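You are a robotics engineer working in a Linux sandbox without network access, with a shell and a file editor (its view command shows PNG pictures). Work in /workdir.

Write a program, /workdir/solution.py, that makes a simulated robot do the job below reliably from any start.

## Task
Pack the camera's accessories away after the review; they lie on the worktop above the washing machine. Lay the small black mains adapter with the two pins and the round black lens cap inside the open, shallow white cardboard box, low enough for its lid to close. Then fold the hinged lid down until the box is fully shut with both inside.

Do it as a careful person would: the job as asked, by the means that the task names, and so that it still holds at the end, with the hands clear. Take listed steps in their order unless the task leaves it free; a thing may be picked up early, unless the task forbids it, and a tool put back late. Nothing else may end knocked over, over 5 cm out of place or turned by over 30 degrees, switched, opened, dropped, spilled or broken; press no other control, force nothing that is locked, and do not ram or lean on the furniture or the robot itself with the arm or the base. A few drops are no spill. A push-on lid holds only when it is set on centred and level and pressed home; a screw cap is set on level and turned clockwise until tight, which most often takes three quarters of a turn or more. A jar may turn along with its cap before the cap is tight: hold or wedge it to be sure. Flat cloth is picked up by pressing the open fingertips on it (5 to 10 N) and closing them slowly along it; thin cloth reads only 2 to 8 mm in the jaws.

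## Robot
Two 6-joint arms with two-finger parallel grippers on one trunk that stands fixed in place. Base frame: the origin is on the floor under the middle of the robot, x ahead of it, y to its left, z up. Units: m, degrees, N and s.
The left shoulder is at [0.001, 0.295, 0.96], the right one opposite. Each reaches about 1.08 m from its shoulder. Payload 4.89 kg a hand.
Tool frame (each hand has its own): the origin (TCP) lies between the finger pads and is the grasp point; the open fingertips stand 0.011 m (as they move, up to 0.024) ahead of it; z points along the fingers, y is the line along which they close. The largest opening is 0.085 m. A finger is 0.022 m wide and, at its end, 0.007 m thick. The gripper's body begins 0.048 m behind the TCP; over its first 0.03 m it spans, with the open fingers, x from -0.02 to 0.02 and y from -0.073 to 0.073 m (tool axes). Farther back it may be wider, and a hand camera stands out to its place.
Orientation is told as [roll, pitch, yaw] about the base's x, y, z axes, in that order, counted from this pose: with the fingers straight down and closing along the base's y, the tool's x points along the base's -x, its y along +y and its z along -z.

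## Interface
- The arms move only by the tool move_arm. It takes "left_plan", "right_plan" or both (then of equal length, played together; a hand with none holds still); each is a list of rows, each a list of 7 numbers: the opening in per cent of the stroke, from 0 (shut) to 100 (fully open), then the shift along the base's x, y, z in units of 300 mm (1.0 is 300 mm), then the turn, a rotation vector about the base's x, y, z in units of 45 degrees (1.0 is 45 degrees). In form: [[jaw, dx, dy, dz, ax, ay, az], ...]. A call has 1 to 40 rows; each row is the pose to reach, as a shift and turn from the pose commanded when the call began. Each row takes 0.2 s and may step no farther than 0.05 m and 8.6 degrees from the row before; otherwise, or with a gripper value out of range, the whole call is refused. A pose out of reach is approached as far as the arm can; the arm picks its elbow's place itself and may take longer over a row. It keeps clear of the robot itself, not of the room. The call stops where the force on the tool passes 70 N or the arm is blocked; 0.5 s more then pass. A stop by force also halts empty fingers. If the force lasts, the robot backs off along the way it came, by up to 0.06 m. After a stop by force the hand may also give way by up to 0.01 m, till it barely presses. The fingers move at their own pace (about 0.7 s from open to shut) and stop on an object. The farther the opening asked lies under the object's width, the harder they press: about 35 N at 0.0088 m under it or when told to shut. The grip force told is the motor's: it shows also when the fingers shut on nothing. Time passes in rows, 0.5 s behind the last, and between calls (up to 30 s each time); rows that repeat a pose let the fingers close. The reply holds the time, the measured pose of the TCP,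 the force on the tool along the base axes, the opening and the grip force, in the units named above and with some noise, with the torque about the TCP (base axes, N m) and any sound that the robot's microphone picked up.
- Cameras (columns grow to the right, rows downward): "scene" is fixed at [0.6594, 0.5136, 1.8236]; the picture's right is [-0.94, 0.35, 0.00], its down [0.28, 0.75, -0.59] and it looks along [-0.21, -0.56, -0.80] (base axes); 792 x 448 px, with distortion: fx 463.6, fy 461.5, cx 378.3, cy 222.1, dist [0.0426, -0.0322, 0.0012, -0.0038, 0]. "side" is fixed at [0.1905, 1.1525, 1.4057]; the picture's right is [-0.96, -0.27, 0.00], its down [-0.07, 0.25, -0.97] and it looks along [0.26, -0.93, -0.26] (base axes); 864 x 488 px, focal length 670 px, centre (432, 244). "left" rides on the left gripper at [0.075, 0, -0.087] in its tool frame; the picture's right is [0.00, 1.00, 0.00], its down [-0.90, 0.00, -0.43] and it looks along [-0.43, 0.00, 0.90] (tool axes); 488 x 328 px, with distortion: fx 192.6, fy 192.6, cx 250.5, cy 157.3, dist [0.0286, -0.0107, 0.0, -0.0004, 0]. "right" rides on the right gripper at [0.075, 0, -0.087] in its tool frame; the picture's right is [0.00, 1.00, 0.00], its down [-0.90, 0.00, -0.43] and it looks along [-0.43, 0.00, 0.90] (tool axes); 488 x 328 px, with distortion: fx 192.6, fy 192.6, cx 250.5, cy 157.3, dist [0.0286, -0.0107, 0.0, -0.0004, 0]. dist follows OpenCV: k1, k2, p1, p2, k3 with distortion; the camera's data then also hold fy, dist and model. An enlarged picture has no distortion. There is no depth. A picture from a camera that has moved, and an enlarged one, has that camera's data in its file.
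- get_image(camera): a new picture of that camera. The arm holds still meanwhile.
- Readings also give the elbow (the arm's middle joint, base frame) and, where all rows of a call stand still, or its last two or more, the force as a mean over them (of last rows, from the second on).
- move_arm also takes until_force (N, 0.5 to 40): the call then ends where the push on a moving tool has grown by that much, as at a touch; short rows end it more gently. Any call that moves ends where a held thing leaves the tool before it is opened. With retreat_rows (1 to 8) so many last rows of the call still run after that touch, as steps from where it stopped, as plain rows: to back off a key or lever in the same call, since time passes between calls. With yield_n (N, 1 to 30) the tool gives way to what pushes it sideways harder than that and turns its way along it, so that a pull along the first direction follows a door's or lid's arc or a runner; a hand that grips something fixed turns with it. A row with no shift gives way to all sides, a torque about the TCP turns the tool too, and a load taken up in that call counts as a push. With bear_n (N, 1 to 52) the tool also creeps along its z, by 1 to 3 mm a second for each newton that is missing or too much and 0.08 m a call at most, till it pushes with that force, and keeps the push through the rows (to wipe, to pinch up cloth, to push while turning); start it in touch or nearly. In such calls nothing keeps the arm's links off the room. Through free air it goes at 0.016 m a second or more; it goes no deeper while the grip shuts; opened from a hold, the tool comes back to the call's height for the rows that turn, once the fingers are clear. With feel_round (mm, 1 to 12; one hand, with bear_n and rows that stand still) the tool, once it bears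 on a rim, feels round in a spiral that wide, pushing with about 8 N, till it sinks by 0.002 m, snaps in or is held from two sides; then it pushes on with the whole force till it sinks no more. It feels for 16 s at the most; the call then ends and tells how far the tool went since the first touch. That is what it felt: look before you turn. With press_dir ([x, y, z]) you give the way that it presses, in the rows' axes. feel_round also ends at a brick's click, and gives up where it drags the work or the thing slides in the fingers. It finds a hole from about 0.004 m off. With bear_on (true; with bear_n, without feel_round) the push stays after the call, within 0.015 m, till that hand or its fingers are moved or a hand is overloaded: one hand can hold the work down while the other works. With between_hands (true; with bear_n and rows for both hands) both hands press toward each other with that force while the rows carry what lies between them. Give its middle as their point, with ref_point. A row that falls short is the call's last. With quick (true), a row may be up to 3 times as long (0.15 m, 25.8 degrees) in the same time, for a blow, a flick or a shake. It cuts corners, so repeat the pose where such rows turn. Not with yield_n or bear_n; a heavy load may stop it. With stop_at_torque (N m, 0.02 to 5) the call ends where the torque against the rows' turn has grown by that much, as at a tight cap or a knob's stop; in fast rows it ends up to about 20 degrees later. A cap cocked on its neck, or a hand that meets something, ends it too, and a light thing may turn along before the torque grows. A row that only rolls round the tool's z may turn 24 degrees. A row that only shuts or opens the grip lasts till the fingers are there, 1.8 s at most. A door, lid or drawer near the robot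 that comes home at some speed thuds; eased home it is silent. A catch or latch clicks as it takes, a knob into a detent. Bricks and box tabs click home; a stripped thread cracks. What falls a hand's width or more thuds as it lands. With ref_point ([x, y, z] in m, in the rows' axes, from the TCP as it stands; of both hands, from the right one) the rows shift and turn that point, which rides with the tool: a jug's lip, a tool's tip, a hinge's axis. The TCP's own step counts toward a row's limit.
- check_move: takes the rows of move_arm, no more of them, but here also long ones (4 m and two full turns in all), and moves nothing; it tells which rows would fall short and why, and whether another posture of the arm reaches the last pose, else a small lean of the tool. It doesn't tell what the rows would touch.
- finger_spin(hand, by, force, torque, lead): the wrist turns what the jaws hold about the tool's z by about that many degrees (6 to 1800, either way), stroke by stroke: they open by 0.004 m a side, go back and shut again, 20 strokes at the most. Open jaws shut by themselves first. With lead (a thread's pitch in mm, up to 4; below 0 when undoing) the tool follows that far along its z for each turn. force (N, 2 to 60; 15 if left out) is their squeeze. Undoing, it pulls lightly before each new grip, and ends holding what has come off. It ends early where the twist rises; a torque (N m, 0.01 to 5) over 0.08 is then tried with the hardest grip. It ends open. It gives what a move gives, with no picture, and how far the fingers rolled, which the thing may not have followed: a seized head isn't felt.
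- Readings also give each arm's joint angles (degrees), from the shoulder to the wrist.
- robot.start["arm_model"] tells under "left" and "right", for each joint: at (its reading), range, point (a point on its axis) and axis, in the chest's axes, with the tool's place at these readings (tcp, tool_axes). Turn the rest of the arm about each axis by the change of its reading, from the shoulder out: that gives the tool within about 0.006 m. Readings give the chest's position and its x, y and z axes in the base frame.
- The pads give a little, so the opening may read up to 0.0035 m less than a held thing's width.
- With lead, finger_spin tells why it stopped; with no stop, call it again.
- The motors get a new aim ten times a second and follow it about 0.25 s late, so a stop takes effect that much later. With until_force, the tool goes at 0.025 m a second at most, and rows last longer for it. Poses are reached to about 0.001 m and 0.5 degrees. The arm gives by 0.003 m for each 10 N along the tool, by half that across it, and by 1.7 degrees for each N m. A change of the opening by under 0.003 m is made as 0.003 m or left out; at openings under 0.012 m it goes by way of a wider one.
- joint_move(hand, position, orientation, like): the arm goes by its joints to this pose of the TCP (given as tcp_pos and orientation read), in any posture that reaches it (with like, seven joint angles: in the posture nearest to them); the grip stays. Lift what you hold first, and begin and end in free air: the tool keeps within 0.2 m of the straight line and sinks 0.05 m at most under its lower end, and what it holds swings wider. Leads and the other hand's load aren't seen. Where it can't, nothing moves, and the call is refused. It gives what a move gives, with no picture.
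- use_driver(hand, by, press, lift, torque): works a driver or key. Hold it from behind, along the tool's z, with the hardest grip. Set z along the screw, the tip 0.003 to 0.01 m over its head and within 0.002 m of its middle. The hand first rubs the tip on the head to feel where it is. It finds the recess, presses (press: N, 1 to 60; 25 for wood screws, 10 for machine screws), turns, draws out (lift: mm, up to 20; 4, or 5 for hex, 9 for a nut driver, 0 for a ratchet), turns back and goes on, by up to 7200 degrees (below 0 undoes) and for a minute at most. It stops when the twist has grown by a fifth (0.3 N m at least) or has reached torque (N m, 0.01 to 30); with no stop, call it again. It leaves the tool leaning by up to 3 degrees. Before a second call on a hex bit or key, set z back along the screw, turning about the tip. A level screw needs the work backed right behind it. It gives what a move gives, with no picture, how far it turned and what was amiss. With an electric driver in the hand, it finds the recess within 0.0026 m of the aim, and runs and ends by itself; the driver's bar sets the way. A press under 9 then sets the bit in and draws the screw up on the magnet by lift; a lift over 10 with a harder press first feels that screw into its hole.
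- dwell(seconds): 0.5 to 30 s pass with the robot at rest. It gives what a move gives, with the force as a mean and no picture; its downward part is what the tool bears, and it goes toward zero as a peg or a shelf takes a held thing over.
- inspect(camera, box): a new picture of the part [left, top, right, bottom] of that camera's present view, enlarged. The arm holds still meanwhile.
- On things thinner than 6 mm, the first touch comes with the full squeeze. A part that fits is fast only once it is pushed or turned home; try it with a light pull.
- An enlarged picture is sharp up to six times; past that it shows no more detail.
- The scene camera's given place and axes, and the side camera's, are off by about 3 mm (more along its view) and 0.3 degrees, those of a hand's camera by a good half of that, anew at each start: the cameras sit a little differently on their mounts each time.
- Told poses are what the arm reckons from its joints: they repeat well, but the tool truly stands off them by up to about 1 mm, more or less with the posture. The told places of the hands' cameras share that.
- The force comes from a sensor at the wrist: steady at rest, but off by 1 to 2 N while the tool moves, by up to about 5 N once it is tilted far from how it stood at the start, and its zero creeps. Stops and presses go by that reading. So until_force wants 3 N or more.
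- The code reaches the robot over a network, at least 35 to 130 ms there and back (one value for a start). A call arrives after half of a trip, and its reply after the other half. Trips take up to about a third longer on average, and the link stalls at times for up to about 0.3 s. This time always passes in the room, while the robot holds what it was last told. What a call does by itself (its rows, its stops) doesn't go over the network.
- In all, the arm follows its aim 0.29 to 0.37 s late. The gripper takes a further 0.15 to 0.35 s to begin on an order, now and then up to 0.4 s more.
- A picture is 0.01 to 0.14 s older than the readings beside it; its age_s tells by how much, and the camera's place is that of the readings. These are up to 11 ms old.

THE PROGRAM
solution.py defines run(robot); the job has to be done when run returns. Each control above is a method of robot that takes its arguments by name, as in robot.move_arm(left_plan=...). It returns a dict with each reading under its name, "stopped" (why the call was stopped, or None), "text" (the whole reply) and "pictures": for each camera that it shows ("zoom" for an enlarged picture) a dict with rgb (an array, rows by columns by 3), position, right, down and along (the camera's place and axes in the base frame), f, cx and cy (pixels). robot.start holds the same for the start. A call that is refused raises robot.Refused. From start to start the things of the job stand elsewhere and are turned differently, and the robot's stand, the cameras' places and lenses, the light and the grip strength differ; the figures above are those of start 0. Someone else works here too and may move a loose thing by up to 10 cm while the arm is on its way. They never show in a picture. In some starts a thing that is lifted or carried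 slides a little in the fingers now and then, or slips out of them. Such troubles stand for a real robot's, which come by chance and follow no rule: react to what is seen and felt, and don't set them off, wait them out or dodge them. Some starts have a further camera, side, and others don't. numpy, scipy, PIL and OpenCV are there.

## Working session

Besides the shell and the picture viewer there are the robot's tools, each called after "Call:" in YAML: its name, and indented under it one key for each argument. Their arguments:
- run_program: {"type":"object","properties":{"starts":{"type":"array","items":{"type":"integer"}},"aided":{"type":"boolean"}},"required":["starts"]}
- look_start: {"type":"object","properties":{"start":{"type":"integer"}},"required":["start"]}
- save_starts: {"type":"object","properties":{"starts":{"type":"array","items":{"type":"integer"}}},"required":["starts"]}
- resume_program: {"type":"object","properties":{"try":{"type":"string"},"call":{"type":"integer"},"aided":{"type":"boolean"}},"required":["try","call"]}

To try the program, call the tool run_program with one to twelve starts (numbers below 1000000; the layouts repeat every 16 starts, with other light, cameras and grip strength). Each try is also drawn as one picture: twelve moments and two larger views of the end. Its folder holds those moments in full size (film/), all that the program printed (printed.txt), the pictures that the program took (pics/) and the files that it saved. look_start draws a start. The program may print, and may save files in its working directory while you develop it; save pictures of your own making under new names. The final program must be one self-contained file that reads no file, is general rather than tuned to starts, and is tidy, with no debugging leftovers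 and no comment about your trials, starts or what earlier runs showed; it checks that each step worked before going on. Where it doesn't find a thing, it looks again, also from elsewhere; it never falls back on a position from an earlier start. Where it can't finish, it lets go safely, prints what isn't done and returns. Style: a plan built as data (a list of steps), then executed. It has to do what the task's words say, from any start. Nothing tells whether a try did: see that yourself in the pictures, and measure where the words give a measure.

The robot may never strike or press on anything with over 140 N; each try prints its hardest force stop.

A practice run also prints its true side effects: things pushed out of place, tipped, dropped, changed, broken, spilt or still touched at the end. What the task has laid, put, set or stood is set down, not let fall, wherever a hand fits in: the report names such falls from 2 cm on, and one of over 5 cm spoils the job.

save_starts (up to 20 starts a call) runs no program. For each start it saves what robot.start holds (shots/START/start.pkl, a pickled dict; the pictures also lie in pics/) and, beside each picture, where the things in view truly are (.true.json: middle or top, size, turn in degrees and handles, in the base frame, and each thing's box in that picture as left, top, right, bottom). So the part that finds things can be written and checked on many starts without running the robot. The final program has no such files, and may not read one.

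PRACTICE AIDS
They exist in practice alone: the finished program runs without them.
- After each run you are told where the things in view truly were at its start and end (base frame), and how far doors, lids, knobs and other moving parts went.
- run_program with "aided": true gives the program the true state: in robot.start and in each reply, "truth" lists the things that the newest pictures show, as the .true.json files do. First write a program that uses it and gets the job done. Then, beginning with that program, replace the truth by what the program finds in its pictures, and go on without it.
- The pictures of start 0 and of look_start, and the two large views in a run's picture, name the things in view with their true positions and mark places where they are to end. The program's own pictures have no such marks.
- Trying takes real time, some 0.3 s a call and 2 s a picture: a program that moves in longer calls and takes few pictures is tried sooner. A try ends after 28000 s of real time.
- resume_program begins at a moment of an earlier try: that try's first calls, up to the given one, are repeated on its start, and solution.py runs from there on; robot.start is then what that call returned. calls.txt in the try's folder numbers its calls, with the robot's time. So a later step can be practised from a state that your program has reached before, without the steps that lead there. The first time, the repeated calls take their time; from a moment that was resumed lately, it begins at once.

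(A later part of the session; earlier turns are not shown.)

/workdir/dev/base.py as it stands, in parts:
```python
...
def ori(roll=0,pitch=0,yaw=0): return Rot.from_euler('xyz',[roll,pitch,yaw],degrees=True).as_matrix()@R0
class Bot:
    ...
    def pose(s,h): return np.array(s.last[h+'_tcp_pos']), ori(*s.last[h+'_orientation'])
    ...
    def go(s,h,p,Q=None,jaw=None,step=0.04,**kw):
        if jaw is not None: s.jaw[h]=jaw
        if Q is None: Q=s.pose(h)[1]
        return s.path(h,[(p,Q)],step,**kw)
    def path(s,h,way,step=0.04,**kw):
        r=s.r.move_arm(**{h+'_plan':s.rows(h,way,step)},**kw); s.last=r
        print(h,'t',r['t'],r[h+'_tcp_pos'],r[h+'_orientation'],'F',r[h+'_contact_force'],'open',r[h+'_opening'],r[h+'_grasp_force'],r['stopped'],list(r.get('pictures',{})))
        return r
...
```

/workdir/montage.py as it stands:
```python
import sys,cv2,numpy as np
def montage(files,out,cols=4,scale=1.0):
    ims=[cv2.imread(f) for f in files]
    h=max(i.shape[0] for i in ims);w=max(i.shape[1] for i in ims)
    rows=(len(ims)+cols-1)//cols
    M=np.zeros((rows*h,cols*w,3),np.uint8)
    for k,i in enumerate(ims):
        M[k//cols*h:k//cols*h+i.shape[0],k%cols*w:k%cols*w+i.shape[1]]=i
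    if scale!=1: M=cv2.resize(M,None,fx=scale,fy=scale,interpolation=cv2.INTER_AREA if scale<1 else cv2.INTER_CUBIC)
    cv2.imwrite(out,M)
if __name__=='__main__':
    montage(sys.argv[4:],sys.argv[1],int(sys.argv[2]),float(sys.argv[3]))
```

View /workdir/m1.png

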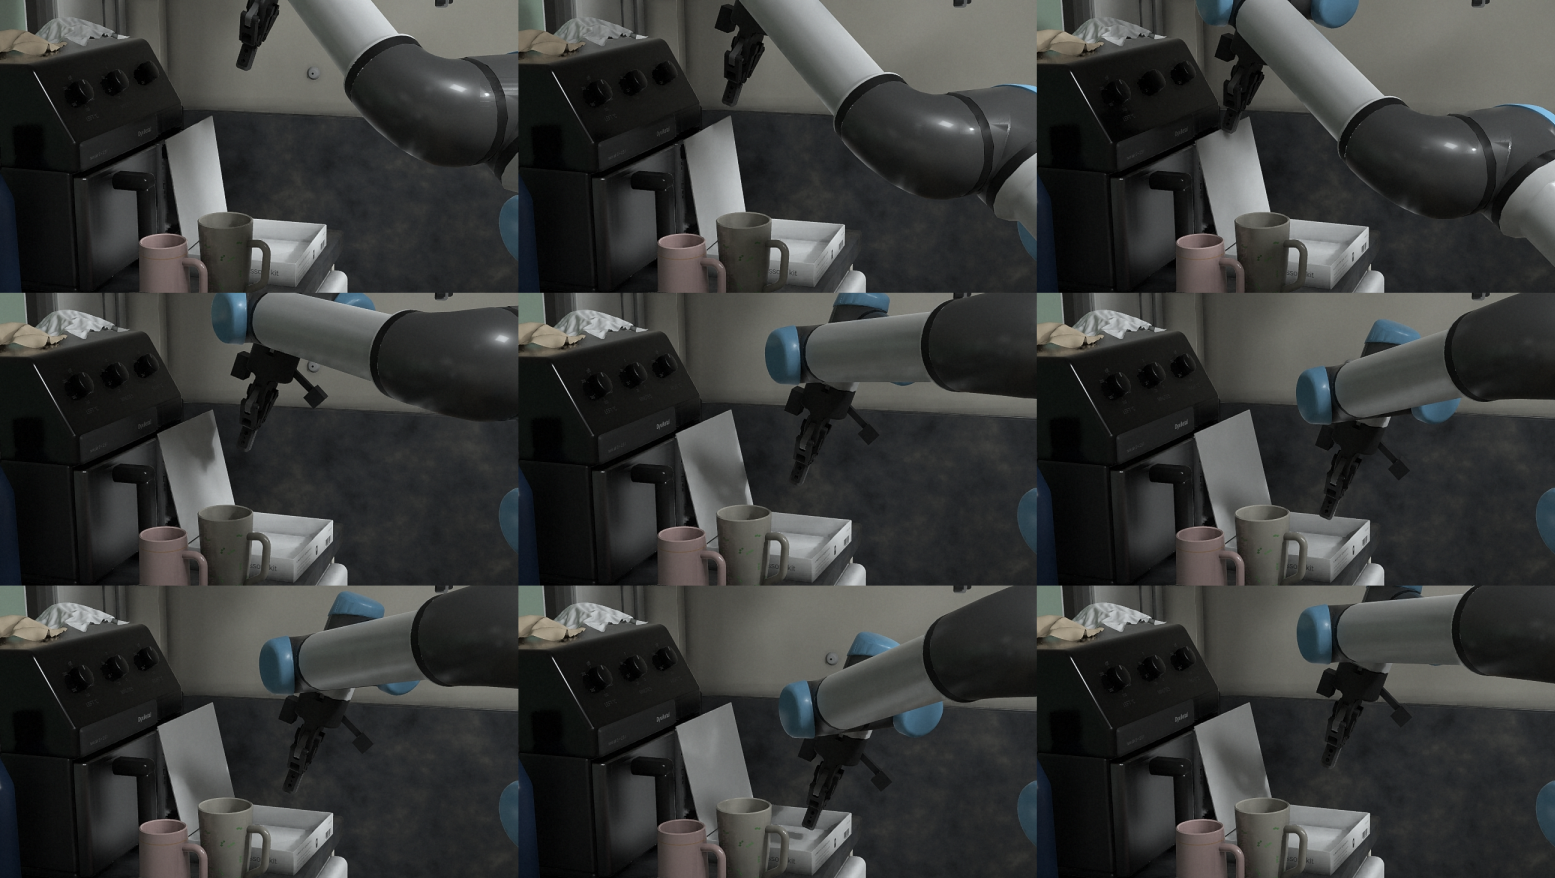

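```bash
cd /workdir; cat dev/base.py > solution.py; cat >> solution.py <<'E'
def lid(robot):
    r=robot.inspect(camera='side',box=[320,110,520,320])
    for t in r.get('truth',[]):
        if t['name']=='camera box lid': print('   lid',t['now'],t['pivot'])
def run(robot):
    b=Bot(robot)
    T={t['name']:t for t in robot.start['truth']}
    H=np.array(T['camera box lid']['pivot'])
    b.go('left',[0.35,0.3,1.3],ori(0,0,0))
    Q=ori(0,-20,0)
    tz=Q[:,2]; tx=Q[:,0]
    def tcp(a,r,gap=0.0):
        a=np.radians(a); u=np.array([-np.cos(a),0,np.sin(a)]); n=np.array([np.sin(a),0,np.cos(a)])
        corner=H+u*r+n*(0.002+gap)
        return corner-tz*0.024-tx*0.011
    p=tcp(98,0.15,0.024)
    b.go('right',[0.6,H[1],1.25],Q,jaw=0)
    b.go('right',p-tz*0.05,Q)
    lid(robot)
    b.go('right',p,Q,until_force=5)
    lid(robot)
    for a0,a1 in [(98,80),(80,60),(60,30),(30,8)]:
        r=b.path('right',[(tcp(a,0.15),Q) for a in np.linspace(a0,a1,6)])
        print([l for l in r['text'].split('\n') if 'sound' in l or 'heard' in l])
        lid(robot)
    b.go('right',b.pose('right')[0]+[0,0,0.03])
    robot.dwell(seconds=2)
    lid(robot)
    r=b.go('right',tcp(0,0.15,-0.008),until_force=5,step=0.004)
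    print([l for l in r['text'].split('\n') if not l.startswith(('left','right','chest'))])
    lid(robot)
    b.go('right',b.pose('right')[0]+[0,0,0.15])
    robot.dwell(seconds=2)
    lid(robot)
    robot.get_image(camera='right')
E
```

```text
(no output)
```

Call:
run_program:
  starts: [0]
  aided: true

```text
start 0: the program ran to its end; ended at 27 s after 23 calls; force stops 0; side effects: none; picture: runs/004_start0/film.png
truly, at the start (base frame, m): mains adapter middle [0.518, 0.28, 0.912], turned 84.0 degrees; camera box inside top [0.6, -0.21, 0.903], turned -90.0 degrees; lens cap middle [0.72, 0.16, 0.905], turned -90.0 degrees; camera box lid middle [0.7, -0.21, 1.026], turned to 98.0 degrees (shut 0.0, open 150.0); right heat dial middle [0.801, -0.262, 1.192], turned to 0.0 degrees (shut 0.0, open 300.0); latte mug middle [0.571, -0.007, 0.964], turned 166.0 degrees; fryer timer dial middle [0.806, -0.154, 1.192], turned to 0.0 degrees (shut 0.0, open 300.0)
truly, at the end (base frame, m): mains adapter middle [0.518, 0.28, 0.912], turned 84.0 degrees; camera box inside top [0.6, -0.21, 0.903], turned -90.0 degrees; lens cap middle [0.72, 0.16, 0.905], turned -90.0 degrees; camera box lid middle [0.6, -0.21, 0.939], turned to -0.0 degrees (shut 0.0, open 150.0); camera box middle [0.6, -0.21, 0.918], turned -90.0 degrees; guide leaflet middle [0.6, -0.155, 0.904], its own corners [[0.548, -0.123, 0.904], [0.552, -0.193, 0.904], [0.652, -0.187, 0.904], [0.648, -0.117, 0.904]], 100% lying open; latte mug middle [0.571, -0.007, 0.964], turned 166.0 degrees; right heat dial middle [0.801, -0.262, 1.192], turned to 0.0 degrees (shut 0.0, open 300.0); fryer timer dial middle [0.806, -0.154, 1.192], turned to 0.0 degrees (shut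 0.0, open 300.0); right fryer drawer middle [0.818, -0.271, 0.996], slid to 0.0 (shut 0.0, open 0.2); left heat dial middle [0.812, -0.046, 1.192], turned to 0.0 degrees (shut 0.0, open 300.0); tea mug middle [0.641, 0.048, 0.954], turned 167.0 degrees; left fryer drawer middle [0.828, -0.091, 0.992], slid to 0.0 (shut 0.0, open 0.2); washer power button middle [0.477, -0.176, 0.768], slid to -0.0 (shut 0.0, open 0.002); program dial middle [0.469, -0.261, 0.771], turned to 0.0 degrees (shut 0.0, open 324.0); start button middle [0.477, -0.139, 0.756], slid to -0.0 (shut 0.0, open 0.002)
truly, parts that move: camera box lid turns from 0 (shut) to 150 (open) degrees: 98 at the start, -0 to 98 on the way, -0 at the end; right heat dial turns from 0 (shut) to 300 (open) degrees: 0 at the start, 0 to 0 on the way, 0 at the end; fryer timer dial turns from 0 (shut) to 300 (open) degrees: 0 at the start, 0 to 0 on the way, 0 at the end; left heat dial turns from 0 (shut) to 300 (open) degrees: 0 at the start, 0 to 0 on the way, 0 at the end; right fryer drawer slides from 0 (shut) to 200 (open) mm: 0 at the start, 0 to 0 on the way, 0 at the end; left fryer drawer slides from 0 (shut) to 200 (open) mm: 0 at the start, 0 to 0 on the way, 0 at the end; program dial turns from 0 (shut) to 324 (open) degrees: 0 at the start, 0 to 0 on the way, 0 at the end; rinse button slides from 0 (shut) to 2 (open) mm: -0 at the start, -0 to -0 on the way, -0 at the end
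left t 1.7 [0.3496, 0.2997, 1.3004] [-0.3, -0.1, 0.0] F [-0.7, -0.2, -0.3] open 0.0851 0.1 None []
right t 3.6 [0.5996, -0.2098, 1.2504] [-0.2, -19.8, 0.0] F [0.5, 0.1, -0.1] open 0.0 28.0 None []
right t 5.2 [0.7205, -0.2106, 1.1565] [0.0, -20.2, 0.3] F [1.2, 0.0, -0.1] open 0.0 28.4 None []
   lid 98.0 [0.688, -0.21, 0.939]
right t 7.9 [0.7364, -0.21, 1.1105] [0.1, -20.2, -0.2] F [1.5, -1.1, 0.0] open 0.0 28.5 None []
   lid 98.0 [0.688, -0.21, 0.939]
right t 9.9 [0.6663, -0.2097, 1.1132] [0.3, -19.8, -0.3] F [1.5, 0.2, -0.7] open 0.0 28.2 None []
['heard: thud']
   lid -0.0 [0.688, -0.21, 0.939]
right t 11.8 [0.6168, -0.2104, 1.0963] [-0.3, -20.0, 0.3] F [0.8, 0.1, -0.2] open 0.0 28.4 None []
[]
   lid -0.0 [0.688, -0.21, 0.939]
right t 13.9 [0.5612, -0.2098, 1.0427] [-0.3, -20.1, 0.3] F [1.3, -0.5, -0.1] open 0.0 27.9 None []
[]
   lid -0.0 [0.688, -0.21, 0.939]
right t 15.9 [0.5417, -0.2095, 0.9881] [0.2, -20.2, -0.4] F [0.7, -0.4, 0.0] open 0.0 28.2 None []
[]
   lid -0.0 [0.688, -0.21, 0.939]
right t 16.8 [0.5415, -0.2097, 1.0178] [0.4, -19.9, -0.4] F [1.1, 0.5, -0.8] open 0.0 28.4 None []
   lid -0.0 [0.688, -0.21, 0.939]
right t 23.1 [0.5404, -0.21, 0.9668] [0.5, -19.9, -0.4] F [1.0, -0.2, 1.7] open 0.0 25.0 stopped in row 15 (right hand): the force on the tool changed by as much as was asked; the commanded pose now lies on the row's line, as far along as the tool got []
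['t: 23.1', "stopped in row 15 (right hand): the force on the tool changed by as much as was asked; the commanded pose now lies on the row's line, as far along as the tool got"]
   lid -0.0 [0.688, -0.21, 0.939]
right t 24.6 [0.5406, -0.2106, 1.1164] [0.5, -19.8, -0.5] F [0.7, -0.8, -0.1] open 0.0 28.2 None []
   lid -0.0 [0.688, -0.21, 0.939]
```

```bash
cd /workdir; cat dev/base.py > solution.py; cat >> solution.py <<'E'
def lid(robot):
    r=robot.inspect(camera='side',box=[320,110,560,330])
    for t in r.get('truth',[]):
        if t['name']=='camera box lid': print('   lid',t['now'],t['pivot'])
def tip(w):
    return 0.011+np.sqrt(0.0571**2-(0.03706-(0.085-w)/2)**2)-0.04346
def proj(c,p):
    d=p-c['position']; return np.array([c['cx']+c['f']*(d@c['right'])/(d@c['along']),c['cy']+c['f']*(d@c['down'])/(d@c['along'])])
def run(robot):
    b=Bot(robot)
    T={t['name']:t for t in robot.start['truth']}
    H=np.array(T['camera box lid']['pivot'])
    for yaw,jaw in((15,100),(-75,100),(-75,62)):
        p=np.array([0.55,0.4,1.12])
        b.go('left',p,ori(0,0,yaw),jaw=jaw)
        b.go('left',p,ori(0,0,yaw),jaw=jaw)
        u,v=proj(robot.start['pictures']['side'],p+[0,0,0.09])
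        robot.inspect(camera='side',box=[int(u-150),int(v-120),int(u+150),int(v+120)])
    b.go('left',[0.35,0.4,1.3],ori(0,0,0))
    w=0.03; L=0.176
    def pose(a,lean,depth=0.015,off=0.0,w=w):
        Q=Rot.from_euler('y',-lean,degrees=True).as_matrix()@ori(0,0,90)
        a=np.radians(a); edge=H+L*np.array([-np.cos(a),0,np.sin(a)])
        z=Q[:,2]; up=np.cross(z,[0,1,0])
        return edge-z*(tip(w)-depth)+up*off,Q
    p,Q=pose(98,15,0.02,-0.004,0.045)
    b.go('right',[0.6,H[1],1.25],Q,jaw=0.045/0.085*100)
    b.go('right',p-Q[:,2]*0.05,Q)
    robot.get_image(camera='right')
    b.go('right',p,Q,until_force=5)
    lid(robot)
    b.jaw['right']=w/0.085*100
    lean=lambda a:np.interp(a,[8,75,98],[55,15,15])
    for a0,a1 in [(98,85),(85,78),(78,60),(60,30),(30,8)]:
        r=b.path('right',[pose(a,lean(a),0.018,np.interp(a,[30,75],[w/2,0])) for a in np.linspace(a0,a1,6)])
        print([l for l in r['text'].split('\n') if 'heard' in l])
        lid(robot)
    p,Q=pose(8,55,0.018,w/2)
    r=b.go('right',p+[-0.02,0,-0.004],Q,step=0.002)
    print([l for l in r['text'].split('\n') if 'heard' in l])
    lid(robot)
    b.go('right',p+[-0.04,0,0.05],Q)
    b.go('right',[0.55,H[1],1.15],ori())
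    robot.get_image(camera='right')
E
```

```text
(no output)
```

Call:
run_program:
  starts: [0]
  aided: true

```text
start 0: the program ran to its end; ended at 39 s after 30 calls; force stops 0; side effects: none; picture: runs/005_start0/film.png
truly, at the start (base frame, m): mains adapter middle [0.518, 0.28, 0.912], turned 84.0 degrees; camera box inside top [0.6, -0.21, 0.903], turned -90.0 degrees; lens cap middle [0.72, 0.16, 0.905], turned -90.0 degrees; camera box lid middle [0.7, -0.21, 1.026], turned to 98.0 degrees (shut 0.0, open 150.0); right heat dial middle [0.801, -0.262, 1.192], turned to 0.0 degrees (shut 0.0, open 300.0); latte mug middle [0.571, -0.007, 0.964], turned 166.0 degrees; fryer timer dial middle [0.806, -0.154, 1.192], turned to 0.0 degrees (shut 0.0, open 300.0)
truly, at the end (base frame, m): mains adapter middle [0.518, 0.28, 0.912], turned 84.0 degrees; camera box inside top [0.6, -0.21, 0.903], turned -90.0 degrees; lens cap middle [0.72, 0.16, 0.905], turned -90.0 degrees; camera box lid middle [0.6, -0.21, 0.939], turned to -0.0 degrees (shut 0.0, open 150.0); camera box middle [0.6, -0.21, 0.918], turned -90.0 degrees; guide leaflet middle [0.6, -0.155, 0.904], its own corners [[0.548, -0.123, 0.904], [0.552, -0.193, 0.904], [0.652, -0.187, 0.904], [0.648, -0.117, 0.904]], 100% lying open; right heat dial middle [0.801, -0.262, 1.192], turned to 0.0 degrees (shut 0.0, open 300.0); fryer timer dial middle [0.806, -0.154, 1.192], turned to 0.0 degrees (shut 0.0, open 300.0); latte mug middle [0.571, -0.007, 0.964], turned 166.0 degrees; left heat dial middle [0.812, -0.046, 1.192], turned to 0.0 degrees (shut 0.0, open 300.0); right fryer drawer middle [0.818, -0.271, 0.996], slid to 0.0 (shut 0.0, open 0.2); left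 fryer drawer middle [0.828, -0.091, 0.992], slid to 0.0 (shut 0.0, open 0.2); tea mug middle [0.641, 0.048, 0.954], turned 167.0 degrees; program dial middle [0.469, -0.261, 0.771], turned to 0.0 degrees (shut 0.0, open 324.0); air fryer middle [0.923, -0.16, 1.069], turned -93.0 degrees; crumpled wrapper middle [0.942, -0.278, 1.251], its own corners [[0.882, -0.199, 1.237], [0.868, -0.34, 1.239], [0.997, -0.364, 1.236], [1.013, -0.216, 1.234]], 77% lying open
truly, parts that move: camera box lid turns from 0 (shut) to 150 (open) degrees: 98 at the start, -0 to 98 on the way, -0 at the end; right heat dial turns from 0 (shut) to 300 (open) degrees: 0 at the start, 0 to 0 on the way, 0 at the end; fryer timer dial turns from 0 (shut) to 300 (open) degrees: 0 at the start, 0 to 0 on the way, 0 at the end; soap drawer slides from 0 (shut) to 190 (open) mm: 0 at the start, 0 to 0 on the way, 0 at the end; tap spout turns from 0 (shut) to 60 (open) degrees: 0 at the start, 0 to 0 on the way, 0 at the end; left heat dial turns from 0 (shut) to 300 (open) degrees: 0 at the start, 0 to 0 on the way, 0 at the end; right fryer drawer slides from 0 (shut) to 200 (open) mm: 0 at the start, 0 to 0 on the way, 0 at the end; left fryer drawer slides from 0 (shut) to 200 (open) mm: 0 at the start, 0 to 0 on the way, 0 at the end
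left t 2.7 [0.5501, 0.4, 1.1198] [-0.1, 0.1, 15.2] F [-0.2, -0.3, -0.5] open 0.0851 0.1 None []
left t 3.6 [0.5499, 0.4002, 1.12] [0.0, 0.0, 14.7] F [-0.1, -0.4, -0.4] open 0.0851 0.1 None []
left t 6.8 [0.55, 0.4002, 1.1201] [0.1, 0.0, -74.8] F [0.4, -0.2, -0.6] open 0.0851 0.1 None []
left t 7.7 [0.55, 0.4001, 1.1202] [0.1, 0.0, -75.2] F [0.3, -0.4, -0.5] open 0.0851 0.1 None []
left t 9.2 [0.55, 0.4002, 1.1202] [-0.2, -0.4, -74.7] F [-0.4, 0.0, 0.2] open 0.0531 0.1 None []
left t 10.1 [0.5499, 0.4002, 1.1202] [0.1, 0.0, -75.2] F [-0.3, -0.4, -0.1] open 0.0531 0.0 None []
left t 13.2 [0.3496, 0.399, 1.2988] [0.1, 0.2, 0.1] F [0.6, -0.1, -0.6] open 0.0531 0.2 None []
right t 16.5 [0.5996, -0.2101, 1.2499] [-14.9, 0.1, 89.8] F [0.5, 0.0, -0.4] open 0.0451 0.1 None []
right t 18.0 [0.6956, -0.2098, 1.1632] [-14.9, 0.1, 90.3] F [0.5, -0.5, 0.3] open 0.0451 0.0 None []
right t 20.8 [0.708, -0.2106, 1.1138] [-15.1, -0.4, 89.8] F [-0.1, -0.3, 0.5] open 0.0451 0.1 None []
   lid 98.0 [0.688, -0.21, 0.939]
right t 22.7 [0.6711, -0.21, 1.1195] [-15.0, 0.1, 90.3] F [0.9, 0.0, 0.3] open 0.0301 0.1 None []
[]
   lid 85.4 [0.688, -0.21, 0.939]
right t 24.7 [0.6499, -0.21, 1.1171] [-14.9, 0.1, 89.8] F [0.7, -0.9, 0.1] open 0.0304 0.1 None []
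[]
   lid 73.2 [0.688, -0.21, 0.939]
right t 26.7 [0.6017, -0.2105, 1.0989] [-24.0, 0.1, 90.1] F [1.3, -1.5, 0.1] open 0.0304 0.0 None []
[]
   lid 56.7 [0.688, -0.21, 0.939]
right t 28.7 [0.5433, -0.2094, 1.0415] [-42.3, -0.2, 90.2] F [2.1, -1.4, 0.0] open 0.0304 0.3 None []
[]
   lid 30.3 [0.688, -0.21, 0.939]
right t 30.7 [0.5172, -0.2103, 0.9791] [-54.7, 0.2, 89.7] F [2.7, -1.2, -0.5] open 0.0304 0.0 None []
[]
   lid 7.9 [0.688, -0.21, 0.939]
right t 33.6 [0.4983, -0.2097, 0.9749] [-54.9, -0.2, 90.1] F [3.3, -1.6, -0.2] open 0.0304 0.1 None []
['heard: thud']
   lid -0.0 [0.688, -0.21, 0.939]
right t 35.0 [0.4768, -0.2093, 1.0288] [-54.9, 0.3, 89.8] F [4.3, -1.8, -0.9] open 0.0304 0.0 None []
right t 38.4 [0.5503, -0.2107, 1.1508] [-0.3, -0.3, -0.1] F [-0.4, 1.2, 0.1] open 0.0304 0.0 None []
```

```bash
cd /workdir; ls runs/005_start0/pics/*.png | tail -13; cd runs/005_start0/pics; python3 ../../../montage.py ../../../m1.png 3 0.7 $(ls *_right.png *_zoom.png | sort | tail -9)
```

```text
runs/005_start0/pics/000_side.png
runs/005_start0/pics/003_zoom.png
runs/005_start0/pics/007_zoom.png
runs/005_start0/pics/010_zoom.png
runs/005_start0/pics/015_right.png
runs/005_start0/pics/018_zoom.png
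runs/005_start0/pics/020_zoom.png
runs/005_start0/pics/022_zoom.png
runs/005_start0/pics/025_zoom.png
runs/005_start0/pics/027_zoom.png
runs/005_start0/pics/029_zoom.png
runs/005_start0/pics/032_zoom.png
runs/005_start0/pics/035_right.png
```

View /workdir/m1.png

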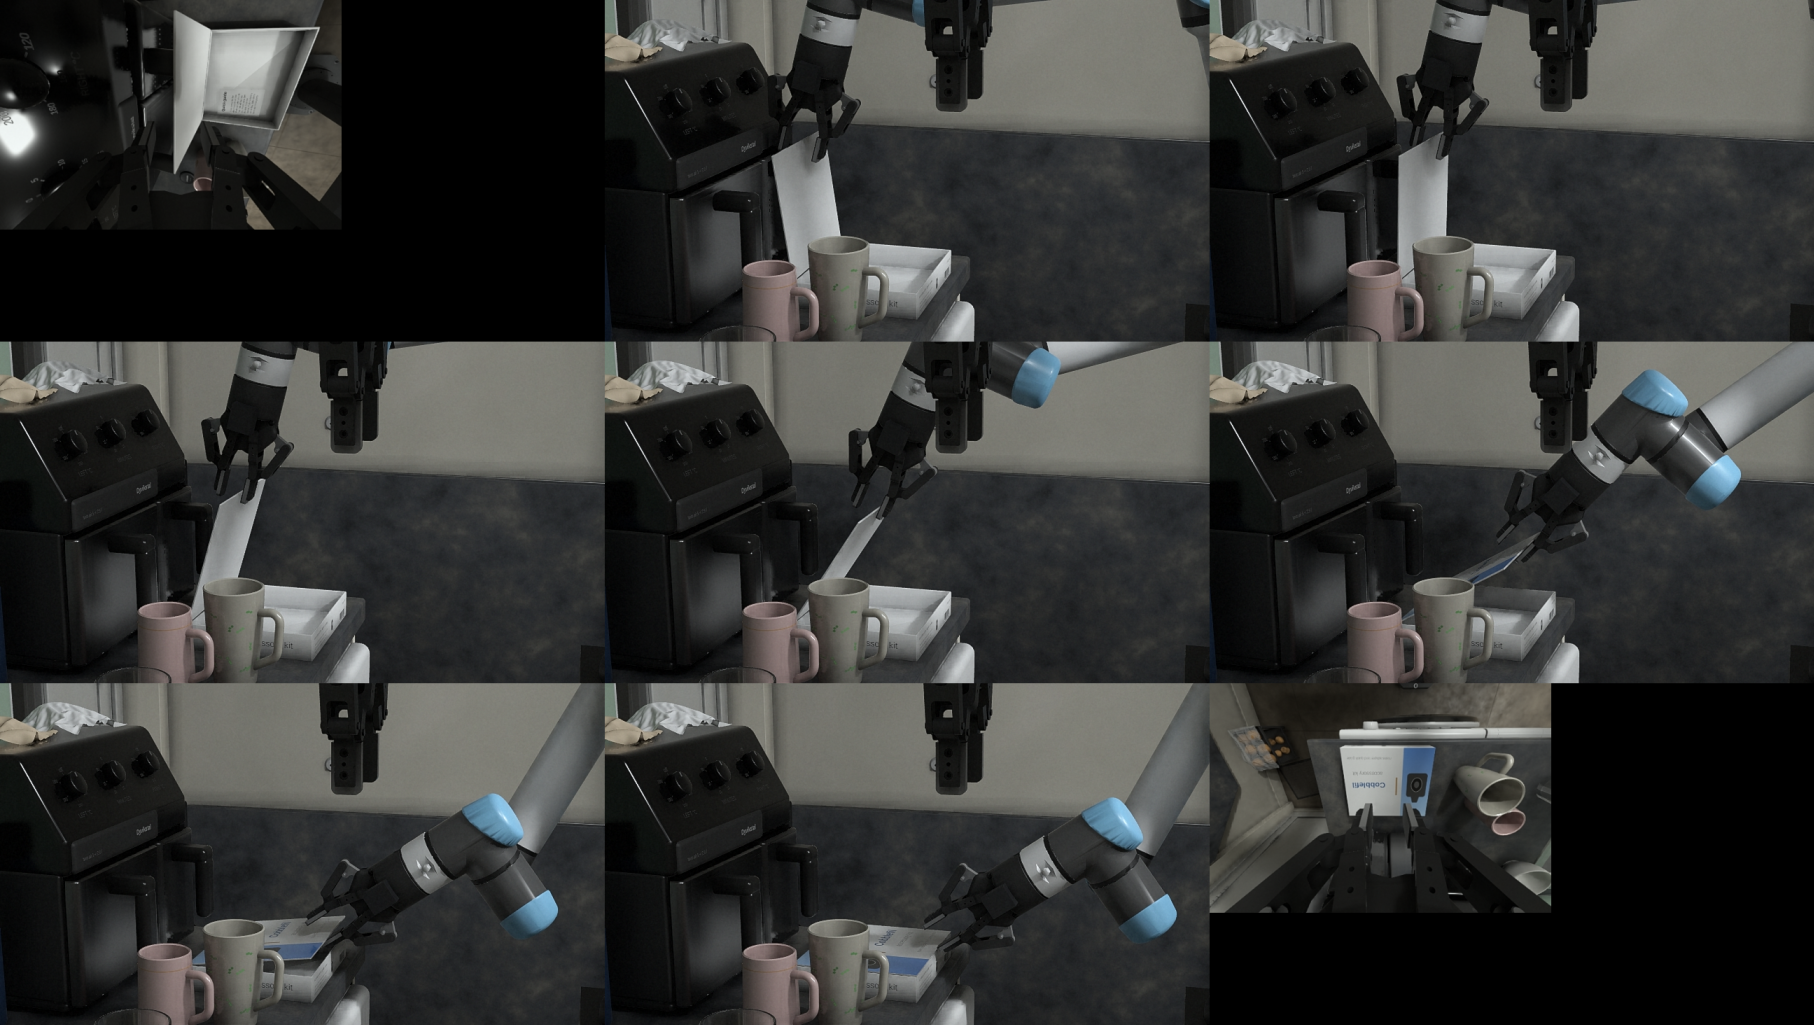

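```bash
cd /workdir; cat > dev/grip_overlay.py <<'E'
import sys,json,cv2,numpy as np
sys.path.insert(0,'dev')
from base import *
def proj(c,P):
    d=P-c['position']; z=d@c['along']; return np.stack([c['cx']+c['f']*(d@c['right'])/z,c['cy']+c['f']*(d@c['down'])/z],-1)
out=[]
for f,yaw in(('003',14.7),('007',-75.2),('010',-75.2)):
    c=json.load(open(f'runs/005_start0/pics/{f}_zoom.json')); im=cv2.imread(f'runs/005_start0/pics/{f}_zoom.png')
    p=np.array([0.55,0.4,1.12]); Q=ori(0,0,yaw)
    ax=0 if yaw>0 else 1
    # resample on the tool plane, 0.4 mm a pixel
    a=np.arange(-0.12,0.12,0.0004); z=np.arange(-0.2,0.04,0.0004)
    A,Z=np.meshgrid(a,z); P=p+A[...,None]*Q[:,ax]+Z[...,None]*Q[:,2]
    uv=proj(c,P).astype(np.float32); o=cv2.remap(im,uv[...,0],uv[...,1],cv2.INTER_CUBIC)
    o=(255*(o/255.)**0.5).astype(np.uint8)
    for k in range(0,600,50):
        cv2.line(o,(k,0),(k,600),(0,160,0),1); cv2.line(o,(0,k),(600,k),(0,160,0),1)
        cv2.putText(o,'%d'%round(a[k]*1000),(k+2,12),0,0.4,(0,255,255)); cv2.putText(o,'%d'%round(z[k]*1000),(2,k+24),0,0.4,(0,255,255))
    out.append(o)
cv2.imwrite('m1.png',np.hstack(out))
E
python3 dev/grip_overlay.py
```

```text
(no output)
```

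View /workdir/m1.png

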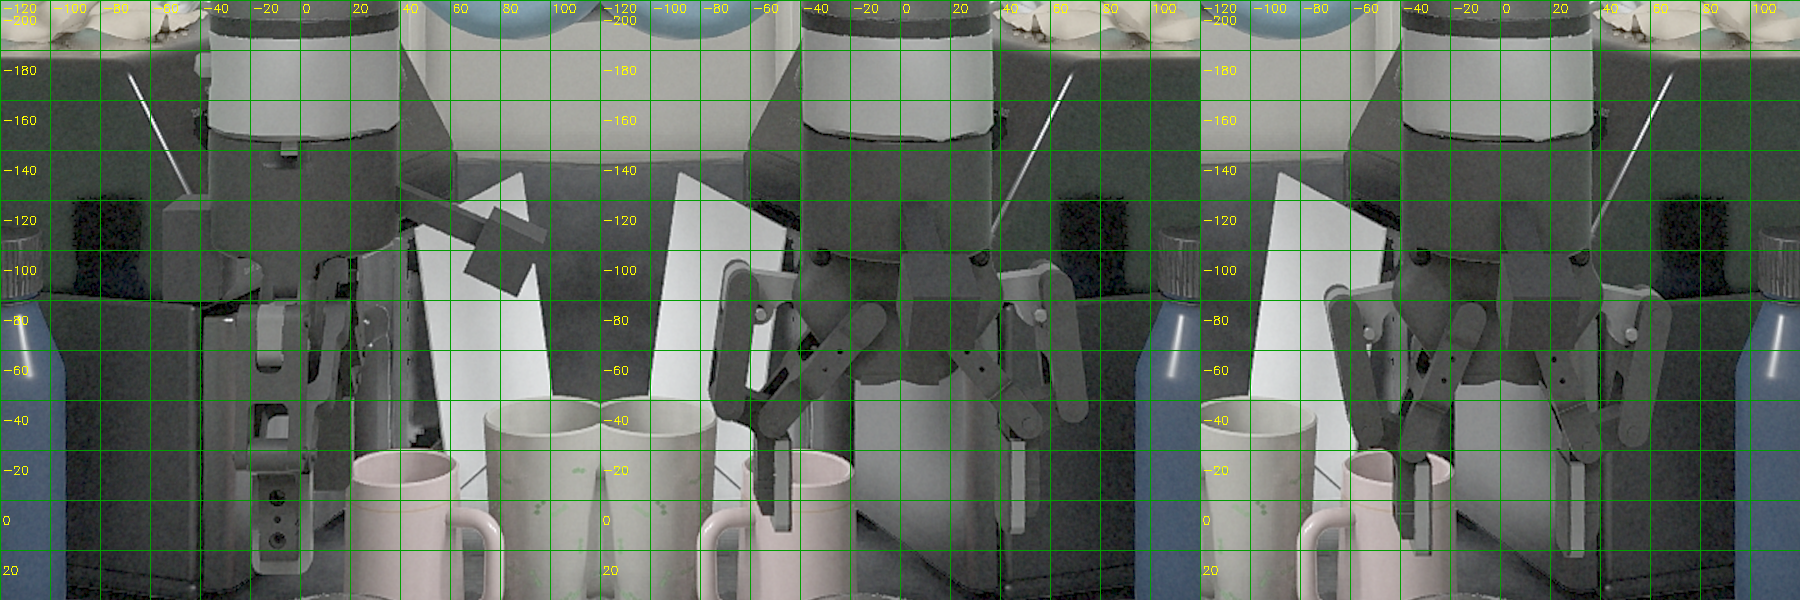

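```bash
cd /workdir
cat > dev/core.py <<'E'
import numpy as np
import cv2
from scipy.spatial import cKDTree
from scipy.spatial.transform import Rotation

WORKTOP = 0.90
BOX_HALF = np.array([0.088, 0.102])
BOX_WALL = 0.008
BOX_FLOOR = 0.003
BOX_RIM = 0.037
HINGE_HEIGHT = 0.039
LID_LENGTH = 0.176
STROKE = 0.085
FINGERS_DOWN = np.diag([-1.0, 1.0, -1.0])
UP = np.array([0.0, 0.0, 1.0])
CAMERA_ON_TOOL = np.array([0.075, 0.0, -0.087])


class Trouble(Exception):
    pass


def turn(axis, degrees):
    return Rotation.from_euler(axis, degrees, degrees=True).as_matrix()


def attitude(yaw=0.0, lean=0.0):
    """Tool axes: fingers down, leant toward the camera's side, then turned about the vertical."""
    return turn("z", yaw) @ turn("y", -lean) @ FINGERS_DOWN


def tip_length(opening):
    """How far the fingertips stand ahead of the TCP; the linkage lengthens as it shuts."""
    return np.sqrt(0.0571 ** 2 - (opening / 2 - 0.0054) ** 2) - 0.0325


def block(x, y, z, spacing=0.005):
    axes = [np.linspace(lo, hi, int(np.ceil(abs(hi - lo) / spacing)) + 1) for lo, hi in (x, y, z)]
    grid = np.stack(np.meshgrid(*axes, indexing="ij"), -1)
    skin = np.ones(grid.shape[:3], bool)
    skin[1:-1, 1:-1, 1:-1] = False
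    return grid[skin]


def gripper_points(opening):
    half, tip = opening / 2, tip_length(opening)
    link = block((-0.014, 0.014), (-0.012, 0.0), (-0.093, tip - 0.042), 0.007)
    link[:, 1] += np.interp(link[:, 2], [-0.085, tip - 0.042], [0.07, half + 0.033])
    finger = np.vstack([
        block((-0.011, 0.011), (half, half + 0.007), (tip - 0.04, tip)),
        block((-0.008, 0.008), (half + 0.007, half + 0.014), (tip - 0.04, tip - 0.006), 0.007),
        block((-0.02, 0.02), (half, half + 0.014), (tip - 0.055, tip - 0.04), 0.008),
        link])
    angle, height = np.meshgrid(np.radians(np.arange(0, 360, 15)), np.arange(-0.24, -0.09, 0.012))
    wrist = np.stack([0.04 * np.cos(angle), 0.04 * np.sin(angle), height], -1).reshape(-1, 3)
    return np.vstack([
        finger, finger * [1, -1, 1], wrist,
        block((-0.02, 0.02), (-0.043, 0.043), (-0.095, -0.048), 0.012),
        block((0.065, 0.098), (-0.016, 0.016), (-0.118, -0.081), 0.008),
        block((-0.056, -0.02), (-0.016, 0.016), (-0.122, -0.078), 0.008)])


class Hand:
    def __init__(self, robot, side, readings):
        self.robot, self.side, self.readings = robot, side, readings
        self.aimed_opening = readings[side + "_opening"]

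    @property
    def position(self):
        return np.array(self.readings[self.side + "_tcp_pos"])

    @property
    def axes(self):
        return turn("xyz", self.readings[self.side + "_orientation"]) @ FINGERS_DOWN

    @property
    def opening(self):
        return self.readings[self.side + "_opening"]

    def play(self, rows, **options):
        jaw = float(np.clip(100 * self.aimed_opening / STROKE, 0, 100))
        plan = [[jaw] + [float(v) for v in row] for row in rows]
        reply = self.robot.move_arm(**{self.side + "_plan": plan}, **options)
        self.readings.update(reply)
        LOG(self.side, 't', reply['t'], reply[self.side+'_tcp_pos'], reply[self.side+'_orientation'], 'F', reply[self.side+'_contact_force'], 'w', self.opening, reply[self.side+'_grasp_force'], reply['stopped'], [l for l in reply['text'].split('\n') if 'heard' in l])
        return reply["stopped"]

    def follow(self, poses, step=0.035, swing=7.0, **options):
        here, axes = self.position, self.axes
        way = []
        for there, end_axes in poses:
            twist = Rotation.from_matrix(end_axes @ axes.T).as_rotvec()
            count = int(np.ceil(max(np.linalg.norm(there - here) / step,
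                                    np.degrees(np.linalg.norm(twist)) / swing, 1)))
            for part in np.arange(1, count + 1) / count:
                way.append((here + part * (there - here), Rotation.from_rotvec(part * twist).as_matrix() @ axes))
            here, axes = there, end_axes
        for first in range(0, len(way), 20):
            rows = [[*(p - self.position) / 0.3, *Rotation.from_matrix(a @ self.axes.T).as_rotvec(degrees=True) / 45]
                    for p, a in way[first:first + 20]]
            stopped = self.play(rows, **options)
            if stopped:
                return stopped
        return None

    def go(self, position, axes=None, **options):
        return self.follow([(np.asarray(position, float), self.axes if axes is None else axes)], **options)

    def set_opening(self, opening):
        self.aimed_opening = opening
        self.play([[0] * 6] * 2)


def project(picture, points):
    offset = np.asarray(points) - picture["position"]
    depth = np.maximum(offset @ picture["along"], 1e-3)
    u, v = offset @ picture["right"] / depth, offset @ picture["down"] / depth
    if "dist" in picture:
        k1, k2, p1, p2, k3 = picture["dist"]
        r2 = np.minimum(u * u + v * v, 3.0)
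        gain = 1 + r2 * (k1 + r2 * (k2 + r2 * k3))
        u, v = (u * gain + 2 * p1 * u * v + p2 * (r2 + 2 * u * u), v * gain + p1 * (r2 + 2 * v * v) + 2 * p2 * u * v)
    return np.stack([picture["cx"] + picture["f"] * u, picture["cy"] + picture.get("fy", picture["f"]) * v], -1)
E
cat > dev/aided.py <<'E'
import pickle
_log=[]
def LOG(*a):
    with open('log.txt','a') as f: print(*a,file=f)
TRUTH={}
SAVED=[]
def note(r):
    for t in r.get('truth',[]): TRUTH[t['name']]=t
def zoom(robot,hand,pts,tag):
    c0=robot.start['pictures'][hand.side]
    A=hand.axes
    cam=dict(c0,position=hand.position+A@CAMERA_ON_TOOL,right=A@[0,1,0],down=A@[-0.902,0,-0.431],along=A@[-0.431,0,0.902])
    uv=project(cam,pts); lo=np.clip(uv.min(0),0,[487,327]); hi=np.clip(uv.max(0),0,[487,327])
    r=robot.inspect(camera=hand.side,box=[int(lo[0]),int(lo[1]),int(hi[0]),int(hi[1])]); note(r)
    SAVED.append((tag,r['pictures']['zoom'],dict(TRUTH),(hand.position,hand.axes,hand.opening)))
    pickle.dump(SAVED,open('views.pkl','wb'))
def cyl(x,y,r,h):
    a,z=np.meshgrid(np.radians(np.arange(0,360,6)),np.arange(h,0,-0.004))
    return np.stack([x+r*np.cos(a),y+r*np.sin(a),WORKTOP+z],-1).reshape(-1,3)
def obstacles(off,skip):
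    P=[cyl(0.62,0.225,0.04,0.092),cyl(0.657,0.044,0.036,0.108),cyl(0.589,-0.011,0.04,0.127),cyl(0.9,0.078,0.04,0.24),
       block((0.588,0.62),(0.05,0.066),(0.9,0.995)),block((0.515,0.55),(-0.004,0.012),(0.9,1.012)),block((0.77,0.9),(-0.3,0.0),(0.9,1.2),0.01)]
    P=[p+[*off,0] for p in P]
    b=np.array(TRUTH['camera box inside']['top']); b[2]=WORKTOP
    for s in(-1,1):
        P.append(b+block((s*0.08,s*0.088),(-0.102,0.102),(0,0.037)))
        P.append(b+block((-0.088,0.088),(s*0.094,s*0.102),(0,0.037)))
    P.append(b+block((0.088,0.1),(-0.102,0.102),(0,0.215)))
    for n in('lens cap','mains adapter'):
        if n!=skip: P.append(shape(n))
    return cKDTree(np.vstack(P))
def shape(n):
    t=TRUTH[n]; s=np.array(t['size'])/2
    if n=='lens cap': return cyl(*t['centre'][:2],0.03,0.009)
    return t['centre']+block((-s[0],s[0]),(-s[1],s[1]),(-s[2],s[2]))@turn('z',t['yaw']).T
def reach(p,A):
    w=p-A[:,2]*0.242-[0.06,0.42,0.96]
    return np.hypot(np.sqrt(max(w[0]**2+w[1]**2-0.127**2,0))-0.1,w[2])
def wrap(a): return (a+180)%360-180
def pack(robot,left,name,off,slot):
    for attempt in range(4):
        t=TRUTH[name]; c=np.array(t['centre'])
        tree=obstacles(off,name)
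        cap=name=='lens cap'
        width=0.059 if cap else 0.036; op=width+0.02; G=gripper_points(op)
        if not cap: c=c-turn('z',t['yaw'])[:,0]*0.009
        best=None
        for yaw in (range(-120,121,10) if cap else [wrap(t['yaw']),wrap(t['yaw']+180)]):
            if not -150<=yaw<=120: continue
            for lean in ((0,-10,10) if cap else (0,-10,10,-20,20,-30,30,-40)):
                A=attitude(yaw,lean)
                p=np.array([c[0],c[1],WORKTOP+0.003+0.011*abs(A[2,0])+0.004*abs(A[2,2])])-A[:,2]*(tip_length(width)-0.004)
                d=tree.query(p+G@A.T,distance_upper_bound=0.05)[0].min()
                s=min(d,0.02)-abs(lean)*0.00015-abs(yaw)*0.00002
                if best is None or s>best[0]: best=(s,d,yaw,lean,p,A)
        s,d,yaw,lean,p,A=best
        print(name,'clear %.3f yaw %.0f lean %d'%(d,yaw,lean))
        left.aimed_opening=op
        hover=np.array([p[0],p[1],1.075])
        left.go([*left.position[:2],max(left.position[2],1.12)])
        left.follow([(hover+[0,0,0.05],attitude(yaw/2,lean/2)),(hover,A)])
        zoom(robot,left,c+block((-.06,.06),(-.06,.06),(0,0),1),'hover '+name)
        if np.linalg.norm(np.array(TRUTH[name]['centre'])-t['centre'])>0.003:
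            print('  moved',t['centre'],TRUTH[name]['centre'],TRUTH[name]['yaw']); continue
        st=left.go(p+[0,0,0.01],A,until_force=6,step=0.02)
        zoom(robot,left,c+block((-.04,.04),(-.05,.05),(0,0),1),'low '+name)
        if st or np.linalg.norm(np.array(TRUTH[name]['centre'])-t['centre'])>0.003:
            print('  moved late',st,t['centre'],TRUTH[name]['centre']); continue
        st=left.go(p-[0,0,0.014],A,until_force=4,step=0.0012)
        ext=(tip_length(width)-tip_length(op))*abs(A[2,2])
        LOG('touch',left.position[2]-p[2])
        left.go(left.position+[0,0,ext+(0.0015 if cap else 0.003)],A)
        left.set_opening(0)
        z0=left.position[2]
        print('  held',left.opening)
        st=left.go([*left.position[:2],1.075],A,step=0.02)
        zoom(robot,left,left.position+block((-.04,.04),(-.05,.05),(-0.015,-0.015),1),'held '+name)
        b=np.array(TRUTH['camera box inside']['top'])
        tgt=np.array([b[0]+slot[0],b[1]+slot[1],1.075])
        A2=attitude(0 if lean>=0 else 0,lean)
        if not st: st=left.follow([((left.position+tgt)/2,attitude(yaw/2,lean)),(tgt,A2)],step=0.025)
        if st or left.opening<width-0.01:
            print('  LOST',st,left.position,left.opening)
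            left.set_opening(STROKE)
            for cam in('left','right','scene'): note(robot.get_image(camera=cam))
            print('  now',TRUTH[name]); continue
        zoom(robot,left,b+block((-.1,.1),(-.11,.11),(0,0.04),1),'over '+name)
        print('  over',np.round(np.array(TRUTH[name]['centre'])-left.position,3),TRUTH[name]['tilt'],left.opening)
        st=left.go([*tgt[:2],z0+0.02],A2,until_force=5,step=0.02)
        if not st: st=left.go([*tgt[:2],z0-0.008],A2,until_force=4,step=0.0012)
        LOG('set',left.position[2]-z0,st)
        left.set_opening(width+0.014)
        left.go([*tgt[:2],1.075],A2,step=0.02)
        zoom(robot,left,b+block((-.1,.1),(-.11,.11),(0,0.04),1),'placed '+name)
        return
def run(robot):
    note(robot.start)
    rd=dict(robot.start); left=Hand(robot,'left',rd); right=Hand(robot,'right',rd)
    b=np.array(TRUTH['camera box inside']['top']); off=b[:2]-[0.6,-0.21]
    def view(hand,cam,lean,pts,tag,yaw=0):
        A=attitude(yaw,lean); hand.go(np.array(cam)-A@CAMERA_ON_TOOL,A); zoom(robot,hand,pts,tag)
    left.aimed_opening=right.aimed_opening=STROKE
    view(left,(0.42,0.45,1.33),15,block((.47,.97),(-.05,.55),(.9,1.0),1),'survey')
    view(right,(0.40,-0.16,1.33),15,block((.47,.85),(-.38,.06),(.9,1.12),1),'box')
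    view(right,(0.42,-0.42,1.30),15,b+block((-.12,.14),(-.13,.13),(0,.22),1),'box',20)
    for cam,lean in(((0.42,0.26,1.33),15),((0.42,0.07,1.33),15),((0.6,0.08,1.28),0),((0.6,0.27,1.28),0),((0.6,0.45,1.28),0)):
        view(left,cam,lean,block((.47,.97),(-.05,.55),(.9,1.0),1),'survey')
    for name,slot in(('mains adapter',(-0.01,-0.04)),('lens cap',(-0.01,0.035))):
        pack(robot,left,name,off,slot)
    left.go([*left.position[:2],1.13]); left.go([0.42,0.3,1.25],attitude())
    b=np.array(TRUTH['camera box inside']['top'])
    view(right,(b[0]-0.1,b[1],1.3),10,b+block((-.12,.14),(-.13,.13),(0,.22),1),'packed')
    H=np.array(TRUTH['camera box lid']['pivot'])
    def pose(a,lean,depth,offs,w):
        Q=turn('y',-lean)@attitude(90)
        a=np.radians(a); edge=H+LID_LENGTH*np.array([-np.cos(a),0,np.sin(a)])
        z=Q[:,2]; return edge-z*(tip_length(w)-depth)+np.cross(z,[0,1,0])*offs,Q
    p,Q=pose(TRUTH['camera box lid']['now'],15,0.02,-0.004,0.045)
    right.aimed_opening=0.045
    right.go([b[0],H[1],1.22],Q); right.go(p-Q[:,2]*0.05,Q); right.go(p,Q,until_force=5)
    right.aimed_opening=w=0.03
    right.follow([pose(a,np.interp(a,[8,75],[55,15]),np.interp(a,[6,30],[0.011,0.018]),np.interp(a,[30,75],[w/2,0]),w) for a in np.linspace(94,6,23)])
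    right.follow([pose(a,55,d,w/2,w) for a,d in((4,0.008),(2.5,0.005),(1,0.002),(0,-0.002),(0,-0.008))],step=0.001)
    right.go(right.position+[-0.02,0,0.03]); right.go(right.position+[0,0,0.1])
    view(right,(b[0]-0.1,b[1],1.3),10,b+block((-.12,.14),(-.13,.13),(0,.22),1),'shut')
E
cat dev/core.py dev/aided.py > solution.py
```

```text
(no output)
```

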